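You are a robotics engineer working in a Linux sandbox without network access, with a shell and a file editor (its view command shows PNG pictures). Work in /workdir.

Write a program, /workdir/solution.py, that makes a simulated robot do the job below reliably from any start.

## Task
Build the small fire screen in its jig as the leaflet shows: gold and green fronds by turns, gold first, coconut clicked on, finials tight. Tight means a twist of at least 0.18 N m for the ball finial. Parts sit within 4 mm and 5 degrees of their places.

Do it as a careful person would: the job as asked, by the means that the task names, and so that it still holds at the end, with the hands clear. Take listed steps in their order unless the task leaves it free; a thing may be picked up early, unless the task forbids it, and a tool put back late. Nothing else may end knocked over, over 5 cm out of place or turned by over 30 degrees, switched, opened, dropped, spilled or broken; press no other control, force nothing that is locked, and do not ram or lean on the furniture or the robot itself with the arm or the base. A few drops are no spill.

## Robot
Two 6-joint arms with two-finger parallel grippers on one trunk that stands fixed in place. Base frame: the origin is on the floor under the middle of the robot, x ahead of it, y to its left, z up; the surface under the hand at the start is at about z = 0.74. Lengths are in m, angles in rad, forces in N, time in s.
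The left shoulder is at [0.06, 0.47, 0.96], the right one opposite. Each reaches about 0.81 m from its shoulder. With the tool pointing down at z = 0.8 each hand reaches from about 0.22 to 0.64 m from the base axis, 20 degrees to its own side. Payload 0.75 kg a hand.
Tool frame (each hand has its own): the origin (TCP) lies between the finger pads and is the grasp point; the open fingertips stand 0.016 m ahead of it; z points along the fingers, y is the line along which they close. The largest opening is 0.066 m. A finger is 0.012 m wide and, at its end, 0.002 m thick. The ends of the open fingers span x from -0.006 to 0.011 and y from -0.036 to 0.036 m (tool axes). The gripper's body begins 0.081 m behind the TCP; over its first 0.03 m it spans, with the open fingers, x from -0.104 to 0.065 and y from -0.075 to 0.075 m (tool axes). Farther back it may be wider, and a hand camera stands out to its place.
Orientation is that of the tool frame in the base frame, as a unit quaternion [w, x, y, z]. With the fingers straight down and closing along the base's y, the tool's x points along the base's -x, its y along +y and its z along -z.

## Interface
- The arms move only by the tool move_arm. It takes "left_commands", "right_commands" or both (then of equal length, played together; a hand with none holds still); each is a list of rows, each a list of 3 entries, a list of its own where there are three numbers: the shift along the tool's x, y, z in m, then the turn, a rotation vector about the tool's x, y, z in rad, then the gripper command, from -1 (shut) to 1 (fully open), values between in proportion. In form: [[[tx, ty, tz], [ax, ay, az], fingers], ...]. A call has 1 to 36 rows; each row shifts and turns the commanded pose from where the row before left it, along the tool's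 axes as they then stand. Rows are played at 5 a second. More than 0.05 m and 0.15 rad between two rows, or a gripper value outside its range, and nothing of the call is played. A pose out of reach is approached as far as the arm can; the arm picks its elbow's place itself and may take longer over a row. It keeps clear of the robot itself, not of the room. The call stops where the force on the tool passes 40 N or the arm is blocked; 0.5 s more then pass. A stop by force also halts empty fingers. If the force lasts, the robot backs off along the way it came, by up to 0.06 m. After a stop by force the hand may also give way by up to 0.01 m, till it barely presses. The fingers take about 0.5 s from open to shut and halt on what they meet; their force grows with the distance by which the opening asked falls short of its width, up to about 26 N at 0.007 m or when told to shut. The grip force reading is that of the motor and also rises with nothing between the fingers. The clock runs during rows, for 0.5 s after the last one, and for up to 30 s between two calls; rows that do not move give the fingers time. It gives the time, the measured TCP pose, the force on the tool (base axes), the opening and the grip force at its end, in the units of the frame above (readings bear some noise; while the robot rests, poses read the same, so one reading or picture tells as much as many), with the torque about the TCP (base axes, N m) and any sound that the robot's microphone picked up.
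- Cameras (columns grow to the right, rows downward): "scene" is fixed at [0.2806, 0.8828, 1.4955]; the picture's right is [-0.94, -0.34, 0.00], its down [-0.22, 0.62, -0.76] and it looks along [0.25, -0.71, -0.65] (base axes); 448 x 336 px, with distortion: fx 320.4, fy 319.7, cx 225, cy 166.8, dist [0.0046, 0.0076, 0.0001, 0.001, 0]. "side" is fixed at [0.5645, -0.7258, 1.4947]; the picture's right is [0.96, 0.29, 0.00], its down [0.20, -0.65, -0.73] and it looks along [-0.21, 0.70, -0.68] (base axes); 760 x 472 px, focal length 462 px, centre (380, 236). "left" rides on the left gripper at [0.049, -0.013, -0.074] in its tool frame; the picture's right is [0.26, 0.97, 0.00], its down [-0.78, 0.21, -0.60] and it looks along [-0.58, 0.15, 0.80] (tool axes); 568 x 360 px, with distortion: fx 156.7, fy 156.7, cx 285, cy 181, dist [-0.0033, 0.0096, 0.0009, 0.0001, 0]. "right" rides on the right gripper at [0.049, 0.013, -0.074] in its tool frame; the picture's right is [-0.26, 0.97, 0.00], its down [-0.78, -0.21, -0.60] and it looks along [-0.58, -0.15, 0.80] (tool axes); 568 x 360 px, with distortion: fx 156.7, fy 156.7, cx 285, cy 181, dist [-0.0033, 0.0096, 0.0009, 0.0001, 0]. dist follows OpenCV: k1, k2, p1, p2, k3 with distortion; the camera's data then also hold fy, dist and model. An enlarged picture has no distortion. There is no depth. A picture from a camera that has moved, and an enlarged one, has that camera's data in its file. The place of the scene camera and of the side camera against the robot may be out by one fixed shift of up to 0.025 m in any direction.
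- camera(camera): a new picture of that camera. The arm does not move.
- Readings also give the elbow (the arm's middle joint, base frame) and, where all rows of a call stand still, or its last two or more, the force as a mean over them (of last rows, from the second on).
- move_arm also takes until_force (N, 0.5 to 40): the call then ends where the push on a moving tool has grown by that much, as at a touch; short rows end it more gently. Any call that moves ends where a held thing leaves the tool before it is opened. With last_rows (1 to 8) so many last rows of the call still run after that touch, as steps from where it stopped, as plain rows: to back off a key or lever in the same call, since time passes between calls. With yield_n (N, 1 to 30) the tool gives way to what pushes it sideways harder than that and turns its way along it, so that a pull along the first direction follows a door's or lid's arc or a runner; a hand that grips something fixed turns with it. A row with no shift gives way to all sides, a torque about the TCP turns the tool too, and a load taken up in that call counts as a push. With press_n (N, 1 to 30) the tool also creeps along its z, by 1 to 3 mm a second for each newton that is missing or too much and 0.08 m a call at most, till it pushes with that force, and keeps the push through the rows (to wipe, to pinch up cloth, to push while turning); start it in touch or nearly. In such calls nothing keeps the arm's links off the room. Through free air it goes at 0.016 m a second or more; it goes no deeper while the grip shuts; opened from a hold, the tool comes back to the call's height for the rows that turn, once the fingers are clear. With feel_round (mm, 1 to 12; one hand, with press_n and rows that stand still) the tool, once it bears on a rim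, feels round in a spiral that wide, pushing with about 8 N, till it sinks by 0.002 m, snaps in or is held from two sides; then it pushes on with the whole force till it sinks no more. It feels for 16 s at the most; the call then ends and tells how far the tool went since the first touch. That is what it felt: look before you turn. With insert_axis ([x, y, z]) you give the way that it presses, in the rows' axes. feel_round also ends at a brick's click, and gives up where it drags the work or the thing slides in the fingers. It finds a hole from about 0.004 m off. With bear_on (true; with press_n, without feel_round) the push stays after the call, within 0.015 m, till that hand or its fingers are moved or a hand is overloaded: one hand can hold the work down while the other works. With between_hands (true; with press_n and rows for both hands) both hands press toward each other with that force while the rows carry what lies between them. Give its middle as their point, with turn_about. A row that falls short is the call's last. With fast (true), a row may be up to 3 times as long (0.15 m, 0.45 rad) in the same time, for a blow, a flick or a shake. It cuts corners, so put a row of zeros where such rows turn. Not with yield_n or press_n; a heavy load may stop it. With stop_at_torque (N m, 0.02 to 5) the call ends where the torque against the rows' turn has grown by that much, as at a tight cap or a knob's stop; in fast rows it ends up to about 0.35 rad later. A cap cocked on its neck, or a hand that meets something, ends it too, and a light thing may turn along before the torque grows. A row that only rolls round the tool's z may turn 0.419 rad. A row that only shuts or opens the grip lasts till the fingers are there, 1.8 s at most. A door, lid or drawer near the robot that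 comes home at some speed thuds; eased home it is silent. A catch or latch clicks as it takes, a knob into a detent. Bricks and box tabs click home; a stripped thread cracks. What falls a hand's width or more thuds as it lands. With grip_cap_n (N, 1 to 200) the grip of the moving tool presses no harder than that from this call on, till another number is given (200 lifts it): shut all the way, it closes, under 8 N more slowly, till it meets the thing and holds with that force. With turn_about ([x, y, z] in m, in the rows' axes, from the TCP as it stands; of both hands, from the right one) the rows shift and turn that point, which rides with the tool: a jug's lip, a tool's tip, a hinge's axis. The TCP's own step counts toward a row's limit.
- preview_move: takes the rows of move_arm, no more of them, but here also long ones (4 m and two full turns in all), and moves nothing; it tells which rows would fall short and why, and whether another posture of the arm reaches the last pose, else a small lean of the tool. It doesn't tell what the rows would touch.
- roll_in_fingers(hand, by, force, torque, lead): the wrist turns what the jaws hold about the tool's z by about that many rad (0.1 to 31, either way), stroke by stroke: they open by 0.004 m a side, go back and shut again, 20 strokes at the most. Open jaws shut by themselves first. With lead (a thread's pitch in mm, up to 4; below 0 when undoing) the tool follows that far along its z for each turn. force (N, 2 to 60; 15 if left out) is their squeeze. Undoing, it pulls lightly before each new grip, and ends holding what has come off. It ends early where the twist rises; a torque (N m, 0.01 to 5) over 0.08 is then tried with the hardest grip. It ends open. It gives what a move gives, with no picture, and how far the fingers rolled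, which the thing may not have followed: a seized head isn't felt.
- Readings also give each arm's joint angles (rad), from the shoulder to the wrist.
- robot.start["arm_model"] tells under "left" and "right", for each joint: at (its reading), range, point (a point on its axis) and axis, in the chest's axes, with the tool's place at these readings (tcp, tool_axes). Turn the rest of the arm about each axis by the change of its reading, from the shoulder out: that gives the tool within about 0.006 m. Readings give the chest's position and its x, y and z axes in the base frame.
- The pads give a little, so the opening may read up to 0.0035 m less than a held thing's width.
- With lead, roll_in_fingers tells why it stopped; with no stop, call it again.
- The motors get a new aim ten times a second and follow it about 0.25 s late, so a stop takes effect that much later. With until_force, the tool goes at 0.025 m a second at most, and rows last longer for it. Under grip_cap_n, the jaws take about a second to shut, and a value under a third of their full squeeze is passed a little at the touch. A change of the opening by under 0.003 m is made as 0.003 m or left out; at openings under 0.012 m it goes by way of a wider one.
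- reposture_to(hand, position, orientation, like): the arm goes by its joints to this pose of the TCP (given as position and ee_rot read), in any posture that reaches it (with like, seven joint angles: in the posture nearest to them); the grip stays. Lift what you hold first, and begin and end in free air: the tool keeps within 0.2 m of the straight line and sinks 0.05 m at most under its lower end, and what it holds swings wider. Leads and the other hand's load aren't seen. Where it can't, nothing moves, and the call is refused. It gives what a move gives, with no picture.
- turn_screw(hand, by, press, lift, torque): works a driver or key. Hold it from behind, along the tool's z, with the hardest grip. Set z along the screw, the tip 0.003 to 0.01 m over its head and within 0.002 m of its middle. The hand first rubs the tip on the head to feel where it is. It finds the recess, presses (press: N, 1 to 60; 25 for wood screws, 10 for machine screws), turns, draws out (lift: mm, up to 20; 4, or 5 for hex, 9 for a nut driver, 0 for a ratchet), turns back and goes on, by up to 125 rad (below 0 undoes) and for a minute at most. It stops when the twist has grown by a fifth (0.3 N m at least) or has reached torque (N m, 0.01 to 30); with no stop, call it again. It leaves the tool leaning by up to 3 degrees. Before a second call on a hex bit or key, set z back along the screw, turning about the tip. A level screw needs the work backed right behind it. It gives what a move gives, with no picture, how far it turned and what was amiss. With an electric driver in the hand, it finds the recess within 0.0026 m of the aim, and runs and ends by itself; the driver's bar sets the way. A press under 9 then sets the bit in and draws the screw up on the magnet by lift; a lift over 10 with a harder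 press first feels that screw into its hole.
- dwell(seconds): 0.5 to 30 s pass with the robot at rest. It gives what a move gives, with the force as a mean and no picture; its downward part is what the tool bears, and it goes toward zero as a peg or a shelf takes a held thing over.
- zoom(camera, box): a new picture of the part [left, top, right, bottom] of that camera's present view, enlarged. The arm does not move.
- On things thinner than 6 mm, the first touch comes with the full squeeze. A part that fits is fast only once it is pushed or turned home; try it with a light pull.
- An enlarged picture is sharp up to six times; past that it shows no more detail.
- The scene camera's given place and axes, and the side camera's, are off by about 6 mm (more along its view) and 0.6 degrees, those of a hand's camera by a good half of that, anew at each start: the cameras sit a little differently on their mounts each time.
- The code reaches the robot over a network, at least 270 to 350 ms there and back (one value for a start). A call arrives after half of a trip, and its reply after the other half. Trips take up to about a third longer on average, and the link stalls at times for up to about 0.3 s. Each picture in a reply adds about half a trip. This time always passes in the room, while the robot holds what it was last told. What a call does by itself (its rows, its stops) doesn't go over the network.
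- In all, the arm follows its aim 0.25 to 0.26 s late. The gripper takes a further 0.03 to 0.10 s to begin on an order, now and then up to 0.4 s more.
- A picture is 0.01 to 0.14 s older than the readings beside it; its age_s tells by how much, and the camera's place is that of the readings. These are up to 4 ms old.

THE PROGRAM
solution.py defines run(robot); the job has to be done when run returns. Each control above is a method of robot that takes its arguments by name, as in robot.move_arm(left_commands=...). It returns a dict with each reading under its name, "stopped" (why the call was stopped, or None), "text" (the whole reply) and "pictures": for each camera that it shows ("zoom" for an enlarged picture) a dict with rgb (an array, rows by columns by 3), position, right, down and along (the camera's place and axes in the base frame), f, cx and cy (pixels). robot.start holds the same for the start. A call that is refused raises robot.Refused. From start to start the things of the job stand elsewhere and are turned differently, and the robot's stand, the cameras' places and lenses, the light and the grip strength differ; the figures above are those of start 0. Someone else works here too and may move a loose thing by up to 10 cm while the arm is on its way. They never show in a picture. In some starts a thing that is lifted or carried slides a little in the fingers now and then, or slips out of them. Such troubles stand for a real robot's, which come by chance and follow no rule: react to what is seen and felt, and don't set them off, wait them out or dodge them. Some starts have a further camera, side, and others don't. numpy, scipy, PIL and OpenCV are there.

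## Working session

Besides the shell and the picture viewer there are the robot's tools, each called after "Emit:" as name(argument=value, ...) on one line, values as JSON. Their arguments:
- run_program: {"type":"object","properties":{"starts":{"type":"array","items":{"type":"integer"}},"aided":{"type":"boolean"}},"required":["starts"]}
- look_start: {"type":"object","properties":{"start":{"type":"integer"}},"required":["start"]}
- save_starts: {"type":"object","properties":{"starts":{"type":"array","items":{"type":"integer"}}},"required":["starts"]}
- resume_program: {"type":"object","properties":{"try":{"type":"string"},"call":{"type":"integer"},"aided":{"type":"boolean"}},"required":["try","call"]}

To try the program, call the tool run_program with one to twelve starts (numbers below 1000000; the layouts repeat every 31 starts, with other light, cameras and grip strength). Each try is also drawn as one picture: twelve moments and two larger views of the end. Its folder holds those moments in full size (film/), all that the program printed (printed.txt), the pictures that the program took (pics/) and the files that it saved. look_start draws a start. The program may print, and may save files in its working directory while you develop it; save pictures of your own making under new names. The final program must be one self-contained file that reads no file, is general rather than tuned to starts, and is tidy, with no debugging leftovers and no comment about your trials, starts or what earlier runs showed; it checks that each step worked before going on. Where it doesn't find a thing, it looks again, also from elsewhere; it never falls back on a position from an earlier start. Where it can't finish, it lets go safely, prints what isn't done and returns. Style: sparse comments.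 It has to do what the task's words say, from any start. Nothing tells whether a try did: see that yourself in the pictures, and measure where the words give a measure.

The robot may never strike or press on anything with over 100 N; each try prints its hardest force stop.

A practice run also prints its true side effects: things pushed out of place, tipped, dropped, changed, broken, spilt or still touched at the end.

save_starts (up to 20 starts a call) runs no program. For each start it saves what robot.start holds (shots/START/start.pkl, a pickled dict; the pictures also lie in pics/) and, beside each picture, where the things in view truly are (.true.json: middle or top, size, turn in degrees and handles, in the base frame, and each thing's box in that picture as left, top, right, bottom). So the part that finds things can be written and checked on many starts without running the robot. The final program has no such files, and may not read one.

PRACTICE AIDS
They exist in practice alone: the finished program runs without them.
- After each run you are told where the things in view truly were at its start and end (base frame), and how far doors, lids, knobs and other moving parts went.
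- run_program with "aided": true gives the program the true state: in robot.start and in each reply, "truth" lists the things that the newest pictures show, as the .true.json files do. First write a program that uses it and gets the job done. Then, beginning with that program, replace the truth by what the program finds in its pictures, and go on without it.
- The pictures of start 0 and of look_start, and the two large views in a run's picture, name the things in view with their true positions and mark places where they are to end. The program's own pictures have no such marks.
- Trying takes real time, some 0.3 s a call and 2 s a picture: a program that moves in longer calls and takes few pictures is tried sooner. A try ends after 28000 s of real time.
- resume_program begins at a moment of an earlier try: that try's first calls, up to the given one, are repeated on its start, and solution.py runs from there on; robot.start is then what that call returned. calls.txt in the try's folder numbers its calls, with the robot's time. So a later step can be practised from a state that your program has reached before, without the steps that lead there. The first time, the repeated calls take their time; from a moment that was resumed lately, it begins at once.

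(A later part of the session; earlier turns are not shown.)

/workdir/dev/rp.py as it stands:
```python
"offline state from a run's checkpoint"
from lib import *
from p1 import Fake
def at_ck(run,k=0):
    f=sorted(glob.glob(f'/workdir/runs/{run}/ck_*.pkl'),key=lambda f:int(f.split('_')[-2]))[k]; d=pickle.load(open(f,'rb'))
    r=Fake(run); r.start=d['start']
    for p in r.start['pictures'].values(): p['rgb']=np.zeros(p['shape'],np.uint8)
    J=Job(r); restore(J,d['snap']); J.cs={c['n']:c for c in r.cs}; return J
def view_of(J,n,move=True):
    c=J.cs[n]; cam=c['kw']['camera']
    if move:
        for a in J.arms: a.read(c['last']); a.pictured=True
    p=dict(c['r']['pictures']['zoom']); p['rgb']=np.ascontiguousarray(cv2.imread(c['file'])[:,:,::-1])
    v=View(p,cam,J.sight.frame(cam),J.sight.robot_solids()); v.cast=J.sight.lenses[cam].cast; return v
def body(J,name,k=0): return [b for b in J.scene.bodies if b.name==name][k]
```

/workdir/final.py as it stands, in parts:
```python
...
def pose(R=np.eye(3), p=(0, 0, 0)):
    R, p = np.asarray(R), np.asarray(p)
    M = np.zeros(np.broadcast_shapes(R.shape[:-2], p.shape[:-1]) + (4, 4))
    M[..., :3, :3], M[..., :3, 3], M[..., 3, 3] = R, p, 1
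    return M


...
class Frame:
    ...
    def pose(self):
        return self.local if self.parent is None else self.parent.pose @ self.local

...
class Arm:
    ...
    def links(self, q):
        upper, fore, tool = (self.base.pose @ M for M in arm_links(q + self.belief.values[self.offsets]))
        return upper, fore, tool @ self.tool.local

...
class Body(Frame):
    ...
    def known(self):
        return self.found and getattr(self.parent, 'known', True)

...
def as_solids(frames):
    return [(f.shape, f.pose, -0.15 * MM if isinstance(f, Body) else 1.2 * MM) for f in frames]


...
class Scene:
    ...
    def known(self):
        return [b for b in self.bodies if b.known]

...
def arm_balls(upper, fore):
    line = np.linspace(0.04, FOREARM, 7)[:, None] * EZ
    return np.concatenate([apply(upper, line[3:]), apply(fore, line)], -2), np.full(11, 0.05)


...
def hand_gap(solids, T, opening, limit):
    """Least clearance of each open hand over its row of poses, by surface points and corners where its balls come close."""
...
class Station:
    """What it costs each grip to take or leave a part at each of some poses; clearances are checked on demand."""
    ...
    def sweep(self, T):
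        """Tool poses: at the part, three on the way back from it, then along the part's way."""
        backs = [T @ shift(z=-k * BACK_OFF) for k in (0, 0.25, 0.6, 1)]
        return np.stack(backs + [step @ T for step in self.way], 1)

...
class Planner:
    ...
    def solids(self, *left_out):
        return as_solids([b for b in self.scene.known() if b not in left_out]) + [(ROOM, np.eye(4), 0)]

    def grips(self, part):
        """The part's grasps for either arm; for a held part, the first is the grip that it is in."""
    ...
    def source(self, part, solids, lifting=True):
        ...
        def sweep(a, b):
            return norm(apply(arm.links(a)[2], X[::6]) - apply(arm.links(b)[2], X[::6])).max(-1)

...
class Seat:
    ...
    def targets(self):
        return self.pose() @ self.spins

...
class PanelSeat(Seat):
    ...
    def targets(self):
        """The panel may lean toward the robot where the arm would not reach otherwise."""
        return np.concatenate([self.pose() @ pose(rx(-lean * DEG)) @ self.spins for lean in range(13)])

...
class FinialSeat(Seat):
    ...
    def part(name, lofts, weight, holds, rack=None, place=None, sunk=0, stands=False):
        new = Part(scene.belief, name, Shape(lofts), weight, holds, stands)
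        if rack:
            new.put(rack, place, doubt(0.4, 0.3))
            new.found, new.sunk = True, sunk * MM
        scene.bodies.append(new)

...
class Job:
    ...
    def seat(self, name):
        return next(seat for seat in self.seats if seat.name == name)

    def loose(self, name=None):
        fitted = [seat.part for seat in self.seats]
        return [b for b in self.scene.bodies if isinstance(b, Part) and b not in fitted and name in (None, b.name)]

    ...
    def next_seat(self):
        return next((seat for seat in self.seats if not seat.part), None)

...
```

```bash
cd /workdir && cat src/h_kit.py
```

```text
# ---------------------------------------------------------------- the kit

FROND_KINDS = 'drooping', 'arching', 'rising', 'upright'
SPINDLE_Y, TRUNK_TOP, SPINDLE_TOP, HUB = 29.9, 98.7, 170.4, 8.0


def at(x=0.0, y=0.0, z=0.0, R=np.eye(3)):
    return pose(R, np.array([x, y, z]) * MM)


def both_ways(*azimuths):
    return [a + half for a in azimuths for half in (0, 180)]


def foot_holds():
    pin = [Hold(at(z=70), 12.8, AROUND, (2, 10)), Hold(at(z=83), 12.8, AROUND, (2, 10), 0.4)]
    return [*pin, Hold(at(z=38), 23.8, AROUND, (8,), 0.5), *[Hold(at(x, 0, 26), 7.6, (0, 180), (9,), 1) for x in (-30, 30)]]


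def rail_holds(low, high):
    """Round the bar, the more aslant the shallower so as to miss the channel, or across bar and channel."""
    slants = [(4, (2,)), (12, (2, 7)), (24, (7, 10)), (30, (9, 11)), (36, (11, 12.5))]
    holds = []
    for y in range(-60, 61, 15):
        holds += [Hold(at(0, y, 12.1, rx(90 * DEG)), 21.8, both_ways(90 - a, 90 + a), depths, a / 24) for a, depths in slants]
        holds.append(Hold(at(0, y, (low + high) / 2, rx(90 * DEG)), high - low, (0, 180), (6,), 5))
    return holds


def trunk_holds():
    flats = both_ways(0, 15, 75, 90, 105, 165)
    stations = [(0, 8, 2, 22.5), (1.3, 20, 11, 22.2), (7.6, 40, 21, 21.2), (16.6, 60, 28, 20.4), (27.2, 80, 23, 19.4)]
    stem = [Hold(at(0, y, z, rx(-lean * DEG)), width, AROUND, (4, 11), max(40 - z, 0) / 20) for y, z, lean, width in stations]
    return [*stem, Hold(at(z=-16), 10.2, flats, (11,), 2), *[Hold(at(0, SPINDLE_Y, z), 7.2, flats, (10,), 2) for z in (108, 125)]]


def frond_holds(kind, side):
    """Round the hub, on its faces or the blade's; a frond that lies flat also aslant or by the blade's edges."""
    stations, slants = spline(FROND_RIBS[kind], 9), np.array([0, 18, -18, 36, -36]) * DEG
    rib = stations[:, :3] * (1, side, 1)
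    holds = [Hold(at(z=HUB - 1.2), 20.8, both_ways(*range(50, 131, 10)), (10,))]
    holds += [Hold(at(z=HUB / 2, R=rx(np.pi / 2 + a)), HUB * np.cos(a) + 20.8 * np.sin(abs(a)), (0, 180), (8, 13),
                   2 + 25 * abs(a), a == 0) for a in slants]
    for k in range(1, 7):
        along = unit(rib[k + 1] - rib[k - 1])
        across = unit(cross(EX, along))
        frame = at(*rib[k], np.column_stack([across, cross(along, across), along]))
        if k < 6:
            holds.append(Hold(frame, 5, (0, 180), (6,), 4 + 0.6 * k))
        holds += [Hold(frame @ pose(ry(a)), 2 * stations[k, 3] / np.cos(a) + 14 * np.tan(abs(a)) + 3, (90, 270), (11.5, 14),
                       20 + 15 * abs(a) + 2 * abs(k - 3), False) for a in slants]
    return holds


def upright_holds():
    return [Hold(at(z=z), 21.6, AROUND, (2,), cost) for z, cost in ((50, 2.5), (90, 0.3), (130, 0), (180, 0.4))]


def panel_holds():
    return [Hold(at(x, 0, 198.4), 4.8, (0, 180), (0, 7), abs(x) / 100) for x in range(-50, 51, 10)]


def finial_holds():
    return [Hold(at(z=27.6), 26.6, AROUND, (4,)), Hold(at(z=20.5, R=rx(np.pi / 2)), 41, (0, 180), (9,), 5)]


class Seat:
    """A place in the screen: what goes there, on which hosts, and how far it slides down to get there."""
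    most_visits, strictness = 3, (1, 1, 1)

    def __init__(self, name, hosts, offset, symmetry, depth):
        self.name, self.hosts, self.offset, self.depth, self.part = name, hosts, offset, depth * MM, None
        self.spins, self.visits = pose(rz(np.arange(symmetry) * 2 * np.pi / symmetry)), 0

    def pose(self, height=0.0):
        ends = [(host.part.pose if host.part else host.pose()) @ self.offset @ shift(z=height) for host in self.hosts]
        if len(ends) == 1:
            return ends[0]
        left, right = (M[:3, 3] for M in ends)
        y = unit(left - right)
        x = unit(cross(y, EZ))
        return pose(np.column_stack([x, y, cross(x, y)]), (left + right) / 2)

    def targets(self):
        return self.pose() @ self.spins

    def approach(self):
        """Moves of the seated part to the poses by which it comes, the nearest first."""
        return np.array([shift(-8 * MM * (len(self.hosts) - 1), 0, self.depth + 10 * MM)])

    def way(self):
        """All moves of the seated part that the hand must be able to make."""
        return np.concatenate([upward(self.depth + 3 * MM), self.approach()])

    def resumed(self, part):
        """Targets and way for a part that is partway in."""
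        return self.pose() @ pose(rz([yaw_of(inv(self.pose()) @ part.pose)])), self.way()

    def misfit(self, M):
        """Height of a pose above the seat, its distance from the seat's axis, and its turn."""
        D = inv(self.pose()) @ M
        turn = tilt_of(D) if len(self.spins) > 2 else norm(rotvec(D @ self.spins)).min()
        return D[2, 3], norm(D[:2, 3] * self.strictness[:2]), turn * self.strictness[2]

    def fits(self, M, within=None):
        """Whether a pose is in line with the seat and no higher above it than within, or than pictures can tell."""
        (height, aside, turn), droops = self.misfit(M), 'frond' in self.name
        return height < (within or (3.5 + 2 * droops) * MM) and aside < 3.5 * MM and turn < (11 + 5 * droops) * DEG

    def bears(self, part):
        """Whether a part has been left partway in, and is better pushed on than drawn out."""
        hosted = part.known and isinstance(part.parent, Body)
        return hosted and self.visits < self.most_visits and self.fits(part.pose, self.depth + MM)


class CoconutSeat(Seat):
    most_visits, strictness = np.inf, (0.4, 0.4, 1)


class PanelSeat(Seat):
    most_visits, strictness = np.inf, (0.4, 0.8, 0.7)

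    def resumed(self, part):
        return part.pose[None], upward(4 * MM)

    def targets(self):
        """The panel may lean toward the robot where the arm would not reach otherwise."""
        return np.concatenate([self.pose() @ pose(rx(-lean * DEG)) @ self.spins for lean in range(13)])

    def approach(self):
        """The panel slides in between the left upright and the tree, and then turns into line."""
        pivot = apply(self.pose(), 0.04 * EX)
        turns = [shift(z=self.depth + lift * MM) @ turn_about(yaw * DEG * EZ, pivot) for yaw, lift in ((7, 9), (20, 35))]
        return np.array(turns + [pose(p=rz(20 * DEG) @ EY * d) @ turns[-1] for d in (0.05, 0.12, 0.2, 0.31)])


class TopSeat(Seat):
    most_visits, strictness = 6, (0.45, 0.8, 0.8)


class FinialSeat(Seat):
    most_visits, strictness = np.inf, (0.6, 0.6, 1)

    def way(self):
        strokes = [turn_about(a * DEG * EZ, self.pose()[:3, 3]) for a in (18, 36, 18, 0, -18, -36)]
        return np.concatenate([super().way(), strokes])


def stock(scene):
    """Adds fixtures and parts to the scene, the racked ones in their places on the racks."""
    def fixture(name, lofts):
        scene.bodies.append(Body(scene.belief, name, Shape(lofts)))
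        return scene.bodies[-1]

    def part(name, lofts, weight, holds, rack=None, place=None, sunk=0, stands=False):
        new = Part(scene.belief, name, Shape(lofts), weight, holds, stands)
        if rack:
            new.put(rack, place, doubt(0.4, 0.3))
            new.found, new.sunk = True, sunk * MM
        scene.bodies.append(new)

    rack = fixture('rail rack', rail_rack_shape())
    scene.jig = fixture('jig', jig_shape())
    part('socketed rail', socketed_rail_shape(), 4.2, rail_holds(1.2, 43.1), rack, at(45, 0, 35), 33)
    part('plain rail', plain_rail_shape(), 3.1, rail_holds(-11, 23), rack, at(-45, 0, 35), 33)
    for colour, side, lofts in (('green', -1, green_rack_shape()), ('gold', 1, gold_rack_shape())):
        rack = fixture(colour + ' rack', lofts)
        for kind, (x, z) in enumerate(FROND_POSTS):
            place = at(x, 0, z + 0.4, rx(-side * 2.5 * DEG))
            part(f'{FROND_KINDS[kind]} {colour} frond', frond_shape(kind, side), 0.2, frond_holds(kind, side), rack, place, 13)
    rack = fixture('foot rack', foot_rack_shape())
    for x, y in UPRIGHT_PEGS:
        part('upright', upright_shape(), 2.0, upright_holds(), rack, at(x, y, 18), 22, stands=True)
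    part('panel', panel_shape(), 5.8, panel_holds(), fixture('panel rack', panel_rack_shape()), at(z=18), 37)
    fixture('easel', easel_shape())
    part('trunk', trunk_shape(), 1.4, trunk_holds())
    for _ in range(2):
        part('foot', foot_shape(), 2.4, foot_holds())
    for _ in range(2):
        part('finial', finial_shape(), 0.4, finial_holds(), stands=True)
    part('coconut', coconut_shape(), 0.2, [Hold(at(z=15), 22, AROUND, (6, 11))], stands=True)


def leaflet(jig):
    """The seats in the order of assembly."""
    base = Seat('jig', [], None, 1, 0)
    base.part = jig
    feet = [Seat('foot', [base], at(0, y, 8.6), 2, 22) for y in (160, -160)]
    rail = Seat('socketed rail', feet, at(z=44.2), 1, 50)
    trunk = Seat('trunk', [rail], at(-42.1, -88, 28.8), 1, 27)
    names = [f'{kind} {colour} frond' for kind in FROND_KINDS for colour in ('gold', 'green')]
    *heights, crown = TRUNK_TOP + HUB * np.arange(9)
    fronds = [Seat(name, [trunk], at(0, SPINDLE_Y, z), 1, SPINDLE_TOP - z) for name, z in zip(names, heights)]
    coconut = CoconutSeat('coconut', [trunk], at(0, SPINDLE_Y, crown + 3), 18, SPINDLE_TOP - crown)
    uprights = [Seat('upright', [foot], at(z=68.4), 18, 26) for foot in feet]
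    panel = PanelSeat('panel', [rail], at(z=22.4, R=rz(90 * DEG)), 2, 20)
    top = TopSeat('plain rail', uprights, at(z=201.4), 2, 34)
    finials = [FinialSeat('finial', [upright], at(z=227.5), 18, 8) for upright in uprights]
    return [*feet, rail, trunk, *fronds, coconut, *uprights, panel, top, *finials]
```

```bash
cd /workdir/dev && cat > t.py <<'E'
from rp import *
import lib
fs=sorted(glob.glob('/workdir/runs/019_start183/ck_*.pkl'),key=lambda f:int(f.split('_')[-2])); k=[i for i,f in enumerate(fs) if 'ck_946_' in f][0]
J=at_ck('019_start183',k); seat=J.next_seat(); part=J.loose('finial')[0]; P=J.planner
print(seat.pose()[:3,3],part.pose[:3,3])
src=P.source(part,P.solids(part)); goal=Station(P,part,src.grips,seat.targets(),seat.way(),src.solids)
g,i=np.nonzero(np.isfinite(goal.cost)); tw,f=np.unique(goal.twin[g,i],return_index=True); g,i=g[f],i[f]
print(len(g))
T=goal.poses[i]@src.grips.pose[g]
for a,b,t in zip(g,i,T):
    S=goal.sweep(t[None]); w=src.grips.width[[a]]+.007
    cl={x.name:round(1e3*float(min(hand_gap(as_solids([x]),S,w,.011)[0],gap(as_solids([x]),*arm_balls(*J.arms[src.grips.arm[a]].links(goal.q[[a],[b]])[:2]),.012)[0])),1) for x in J.scene.known() if x is not part}
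    print(src.grips.arm[a],round(goal.cost[a,b],1),t[:3,2].round(2),t[:3,1].round(2),round(w[0]*1e3),{k:v for k,v in cl.items() if v<5})
E
python t.py | head -60 | cut -c1-200; sed -n 753,862p ../runs/019_start183/log.txt | grep -av "glide" | head -30 | cut -c1-200
```

```text
[ 0.59 -0.05  1.04] [ 0.38 -0.2   0.74]
92
0 4.1 [ 0.73 -0.69  0.02] [ 0.01 -0.02 -1.  ] 48 {'plain rail': -22.0, 'rising green frond': -3.3, 'upright green frond': -17.6, 'upright gold frond': -18.3, 'upright': -3.6, 'panel': -16.9, 'trunk': 
0 3.8 [ 0.74 -0.67  0.02] [ 0.01 -0.02 -1.  ] 48 {'plain rail': -21.1, 'rising green frond': -3.5, 'upright green frond': -16.1, 'upright gold frond': -18.6, 'upright': -3.6, 'panel': -16.6, 'trunk': 
0 3.6 [ 0.75 -0.66  0.02] [ 0.01 -0.02 -1.  ] 48 {'plain rail': -20.1, 'rising green frond': -3.7, 'upright green frond': -14.8, 'upright gold frond': -20.1, 'upright': -3.6, 'panel': -15.4, 'trunk': 
0 3.7 [ 0.76 -0.65  0.02] [ 0.01 -0.02 -1.  ] 48 {'plain rail': -19.0, 'rising green frond': -3.8, 'upright green frond': -15.6, 'upright gold frond': -17.4, 'upright': -3.6, 'panel': -14.1, 'trunk': 
0 4.2 [ 0.77 -0.64  0.02] [ 0.01 -0.02 -1.  ] 48 {'plain rail': -19.2, 'rising green frond': -3.9, 'upright green frond': -16.5, 'upright gold frond': -18.4, 'upright': -3.6, 'panel': -12.8, 'trunk': 
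1 4.1 [ 0.92  0.4  -0.  ] [ 0.01 -0.02 -1.  ] 48 {'plain rail': -9.1, 'upright green frond': 1.6, 'upright': -3.6}
1 3.8 [ 0.91  0.42 -0.  ] [ 0.01 -0.02 -1.  ] 48 {'plain rail': -9.2, 'upright green frond': 2.3, 'upright': -3.6}
1 3.6 [ 0.9   0.43 -0.  ] [ 0.01 -0.02 -1.  ] 48 {'plain rail': -9.3, 'upright green frond': 3.0, 'upright': -3.6}
1 3.4 [ 0.89  0.45 -0.  ] [ 0.01 -0.02 -1.  ] 48 {'plain rail': -9.4, 'upright green frond': 3.0, 'upright': -3.6}
1 3.3 [ 0.89  0.46 -0.  ] [ 0.01 -0.02 -1.  ] 48 {'plain rail': -9.4, 'upright green frond': 3.1, 'upright': -3.6}
1 3.1 [ 0.88  0.48 -0.  ] [ 0.01 -0.02 -1.  ] 48 {'plain rail': -9.5, 'upright green frond': 3.2, 'upright': -3.6}
1 3.0 [ 0.87  0.49 -0.  ] [ 0.01 -0.02 -1.  ] 48 {'plain rail': -9.5, 'upright green frond': 3.4, 'upright': -3.6}
1 2.9 [ 0.86  0.51 -0.  ] [ 0.01 -0.02 -1.  ] 48 {'plain rail': -9.5, 'upright green frond': 3.5, 'upright': -3.6}
1 2.8 [ 0.85  0.52 -0.  ] [ 0.01 -0.02 -1.  ] 48 {'plain rail': -9.5, 'upright green frond': 3.5, 'upright': -3.6}
1 2.8 [ 0.84  0.54 -0.01] [ 0.01 -0.02 -1.  ] 48 {'plain rail': -9.5, 'upright green frond': 3.7, 'upright': -3.6}
1 2.8 [ 0.83  0.55 -0.01] [ 0.01 -0.02 -1.  ] 48 {'plain rail': -9.5, 'upright green frond': 3.9, 'upright': -3.6}
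1 2.8 [ 0.82  0.57 -0.01] [ 0.01 -0.02 -1.  ] 48 {'plain rail': -9.5, 'upright green frond': 4.1, 'upright': -3.6}
1 2.8 [ 0.81  0.58 -0.01] [ 0.01 -0.02 -1.  ] 48 {'plain rail': -9.5, 'upright green frond': 4.4, 'upright': -3.6}
1 2.8 [ 0.8   0.6  -0.01] [ 0.01 -0.02 -1.  ] 48 {'plain rail': -9.5, 'upright green frond': 4.8, 'upright': -3.6}
1 2.7 [ 0.79  0.61 -0.01] [ 0.01 -0.02 -1.  ] 48 {'plain rail': -9.5, 'upright': -3.6}
1 2.7 [ 0.78  0.62 -0.01] [ 0.01 -0.02 -1.  ] 48 {'plain rail': -9.4, 'upright': -3.6}
1 2.7 [ 0.77  0.64 -0.01] [ 0.01 -0.02 -1.  ] 48 {'plain rail': -9.4, 'upright': -3.6}
1 2.7 [ 0.76  0.65 -0.01] [ 0.01 -0.02 -1.  ] 48 {'plain rail': -9.4, 'upright': -3.6}
1 2.8 [ 0.75  0.66 -0.01] [ 0.01 -0.02 -1.  ] 48 {'plain rail': -9.4, 'upright': -3.6}
1 2.8 [ 0.74  0.68 -0.01] [ 0.01 -0.02 -1.  ] 48 {'plain rail': -9.4, 'upright': -3.6}
1 2.8 [ 0.72  0.69 -0.01] [ 0.01 -0.02 -1.  ] 48 {'plain rail': -9.4, 'upright': -3.6}
1 2.8 [ 0.71  0.7  -0.01] [ 0.01 -0.02 -1.  ] 48 {'plain rail': -9.4, 'upright': -3.6}
1 2.8 [ 0.7   0.71 -0.01] [ 0.01 -0.02 -1.  ] 48 {'plain rail': -9.4, 'upright': -3.6}
1 2.7 [ 0.69  0.73 -0.01] [ 0.01 -0.02 -1.  ] 48 {'plain rail': -9.5, 'upright': -3.6}
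1 2.7 [ 0.67  0.74 -0.01] [ 0.01 -0.02 -1.  ] 48 {'plain rail': -9.5, 'upright': -3.6}
1 2.6 [ 0.66  0.75 -0.01] [ 0.01 -0.02 -1.  ] 48 {'plain rail': -9.5, 'upright': -3.6}
1 2.6 [ 0.65  0.76 -0.01] [ 0.01 -0.02 -1.  ] 48 {'plain rail': -9.5, 'upright': -3.6}
1 2.6 [ 0.64  0.77 -0.01] [ 0.01 -0.02 -1.  ] 48 {'plain rail': -9.5, 'upright': -3.6}
1 2.6 [ 0.62  0.78 -0.01] [ 0.01 -0.02 -1.  ] 48 {'plain rail': -9.4, 'upright': -3.6}
1 2.6 [ 0.61  0.79 -0.01] [ 0.01 -0.02 -1.  ] 48 {'plain rail': -9.4, 'upright': -3.6}
1 2.6 [ 0.59  0.8  -0.01] [ 0.01 -0.02 -1.  ] 48 {'plain rail': -9.4, 'upright': -3.6}
1 2.6 [ 0.58  0.81 -0.01] [ 0.01 -0.02 -1.  ] 48 {'plain rail': -9.4, 'upright': -3.6}
1 2.5 [ 0.57  0.82 -0.01] [ 0.01 -0.02 -1.  ] 48 {'plain rail': -9.4, 'upright': -3.6}
1 2.5 [ 0.55  0.83 -0.02] [ 0.01 -0.02 -1.  ] 48 {'plain rail': -9.4, 'upright': -3.6}
1 2.7 [ 0.54  0.84 -0.02] [ 0.01 -0.02 -1.  ] 48 {'plain rail': -9.4, 'upright': -3.6}
1 2.9 [ 0.52  0.85 -0.02] [ 0.01 -0.02 -1.  ] 48 {'plain rail': -9.4, 'upright': -3.6}
1 3.3 [ 0.51  0.86 -0.02] [ 0.01 -0.02 -1.  ] 48 {'plain rail': -9.4, 'upright': -3.6}
1 3.8 [ 0.49  0.87 -0.02] [ 0.01 -0.02 -1.  ] 48 {'plain rail': -9.4, 'upright': -3.6}
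1 2.0 [0.66 0.75 0.09] [-0.75  0.66 -0.02] 34 {'upright green frond': 2.4}
1 2.0 [0.87 0.48 0.1 ] [-0.48  0.88 -0.03] 34 {'upright green frond': 0.1}
1 1.5 [0.63 0.72 0.3 ] [-0.75  0.66 -0.02] 34 {'rising green frond': -3.0, 'upright green frond': -4.1}
1 1.6 [0.83 0.46 0.31] [-0.48  0.88 -0.03] 34 {'rising green frond': -6.6, 'upright green frond': -4.7}
1 1.6 [0.57 0.66 0.49] [-0.75  0.66 -0.02] 34 {'rising green frond': -17.0, 'upright green frond': -13.0}
0 4.3 [ 0.64 -0.77  0.02] [-0.01  0.02  1.  ] 48 {'plain rail': -28.3, 'rising green frond': -4.2, 'upright green frond': -16.6, 'upright gold frond': -17.1, 'upright': -3.6, 'panel': -21.5, 'trunk': 
0 3.8 [ 0.65 -0.76  0.02] [-0.01  0.02  1.  ] 48 {'plain rail': -27.2, 'rising green frond': -4.1, 'upright green frond': -17.2, 'upright gold frond': -14.4, 'upright': -3.6, 'panel': -19.8, 'trunk': 
1 1.7 [0.76 0.43 0.5 ] [-0.48  0.88 -0.03] 34 {'rising green frond': -21.1, 'upright green frond': -6.3}
0 3.4 [ 0.66 -0.75  0.02] [-0.01  0.02  1.  ] 48 {'plain rail': -26.0, 'rising green frond': -4.0, 'upright green frond': -17.8, 'upright gold frond': -16.5, 'upright': -3.6, 'panel': -18.5, 'trunk': 
0 3.4 [ 0.68 -0.74  0.02] [-0.01  0.02  1.  ] 48 {'plain rail': -24.9, 'rising green frond': -3.8, 'upright green frond': -18.4, 'upright gold frond': -18.6, 'upright': -3.6, 'panel': -18.4, 'trunk': 
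0 3.5 [ 0.69 -0.72  0.02] [-0.01  0.02  1.  ] 48 {'plain rail': -23.1, 'rising green frond': -3.7, 'upright green frond': -18.5, 'upright gold frond': -19.8, 'upright': -3.6, 'panel': -17.2, 'trunk': 
0 3.7 [ 0.7  -0.71  0.02] [-0.01  0.02  1.  ] 48 {'plain rail': -21.5, 'rising green frond': -13.7, 'upright green frond': -17.6, 'upright gold frond': -13.9, 'upright': -3.6, 'panel': -15.9, 'trunk':
0 4.1 [ 0.71 -0.7   0.02] [-0.01  0.02  1.  ] 48 {'plain rail': -21.2, 'rising green frond': -14.4, 'upright green frond': -16.0, 'upright gold frond': -16.4, 'upright': -3.6, 'panel': -14.6, 'trunk':
1 2.5 [0.49 0.57 0.66] [-0.75  0.66 -0.02] 34 {'plain rail': 3.3, 'rising green frond': -5.9, 'upright green frond': -7.2, 'upright': -0.7}
1 2.5 [0.65 0.37 0.67] [-0.48  0.88 -0.03] 34 {'plain rail': 2.3, 'arching green frond': -1.1, 'rising green frond': -14.9, 'upright green frond': -6.3, 'upright': -0.9}
[810 1578s c189] ===== plain rail call 810 MB 292 422
[810 1578s c189] plan finial [2.31] ['fit left at [0, 0, 28] tilt 37>39 lee 0.18 0.55 q4 0.5 0.9']
[810 1578s c190] plan finial [ inf 4.47] ['lay down right at [0, 0, 28] tilt 10>11 lee 0.41 0.30 q4 0.6 1.0', 'fit left at [0, 0, 28] tilt 33>39 lee 0.47 0.55 q4 0.7 0.9']
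[811 1587s c190] travel left 3 30 [-7.  -2.1  1.2]mm [ 0.3 -0.1 -0.7]deg [-1.21  0.86  1.18  0.35  0.48 -0.45]
[813 1587s c190] look finial ['left', 'scene'] [-0.3  0.6 -0.9]mm [-0.1  0.4  1.1]deg finial:0.97/1006 green rac:0.95/898 rail rack:0.99/435 f:0.91/356 f:0.91/488
[818 1597s c190] grip finial 24.8 26.6
[821 1600s c191] look finial ['left', 'scene'] [0.8 0.2 0. ]mm [-0.8 -0.3 -3.6]deg finial:0.91/894 green rac:0.94/864 rail rack:0.92/572 f:0.88/569 f:0.94/675
[822 1608s c191] travel left 3 27 [-2.4  2.4 -3.2]mm [0.2 0.5 0.2]deg [-0.41  0.26  1.25  0.13  1.   -0.13]
[825 1608s c191] look finial ['left', 'side', 'scene'] [ 0.8  0.3 -0.6]mm [0.  0.3 1.6]deg finial:0.88/1085 upright:0.90/302 f:0.95/701 f:0.96/607
[829 1616s c191] look finial ['left', 'side'] [0.7 1.3 0.3]mm [-0.3  0.5  0.9]deg finial:0.91/957 upright:0.87/197 f:0.96/728 f:0.92/522
[833 1623s c191] look finial ['left', 'side'] [-0.3  0.1  0.1]mm [-0.   0.4  1.6]deg finial:0.92/1035 upright:0.74/86 f:0.96/732 f:0.96/563
[833 1623s c191]   misfit [7.37 0.2  0.75] [-0.5 -0.1  7.4]mm [-0.1  0.8  1.7]deg
[834 1631s c191] stroke 120 {'stop_at_torque': 0.2} 24.8 32.7 0.07 False 4
[838 1638s c191] look finial ['left', 'scene'] [ 3.1 -2.7  0.3]mm [-0.9  2.2  0.9]deg finial:0.99/857 upright:0.85/104 f:0.96/420 f:0.97/557
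[838 1638s c191]   misfit [6.93 0.45 1.81] [-0.5 -0.6  6.9]mm [  -0.1   -1.1 -119.3]deg
[841 1649s c191] stroke 126 {'stop_at_torque': 0.15} 24.7 32.4 0.1 False 4
[845 1664s c191] stroke 126 {'stop_at_torque': 0.15} 25.3 32.6 0.11 False 4
[849 1680s c191] stroke 126 {'stop_at_torque': 0.15} 25.7 33.3 0.07 False 4
[854 1697s c192] stroke 126 {'stop_at_torque': 0.15} 25.5 32.6 0.07 False 4
[858 1714s c192] stroke 126 {'stop_at_torque': 0.15} 25.2 33.1 0.04 False 4
[862 1729s c192] stroke 126 {'stop_at_torque': 0.15} 24.8 33.3 0.08 False 4
[866 1736s c192] look finial ['left', 'scene'] [ 0.3 -0.9 -2.5]mm [ 0.  -0.2 -1.8]deg finial:0.97/870 upright:0.95/80 f:0.93/416 f:0.96/559
[866 1736s c192]   misfit [4.5  0.25 1.92] [-0.3 -0.4  4.5]mm [  -0.    -1.  -120.8]deg
[869 1747s c192] stroke 126 {'stop_at_torque': 0.15} 24.3 33.3 0.07 False 4
[873 1764s c192] stroke 126 {'stop_at_torque': 0.15} 24.5 32.8 0.04 False 4
[877 1778s c192] stroke 126 {'stop_at_torque': 0.15} 25.5 33.8 0.1 False 4
[884 1799s c192] stroke 126 {'stop_at_torque': 0.15} 24.8 32.9 0.08 False 4
[888 1814s c192] stroke 126 {'stop_at_torque': 0.15} 25.0 33.0 0.06 False 4
[892 1829s c192] stroke 126 {'stop_at_torque': 0.15} 25.3 33.1 0.09 False 4
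[896 1837s c192] look finial ['left', 'scene'] [ 1.   0.1 -2.5]mm [-0.1  0.7 -0.2]deg finial:0.99/849 upright:0.83/72 f:0.92/420 f:0.92/560Exception ignored on flushing sys.stdout:
BrokenPipeError: [Errno 32] Broken pipe
```

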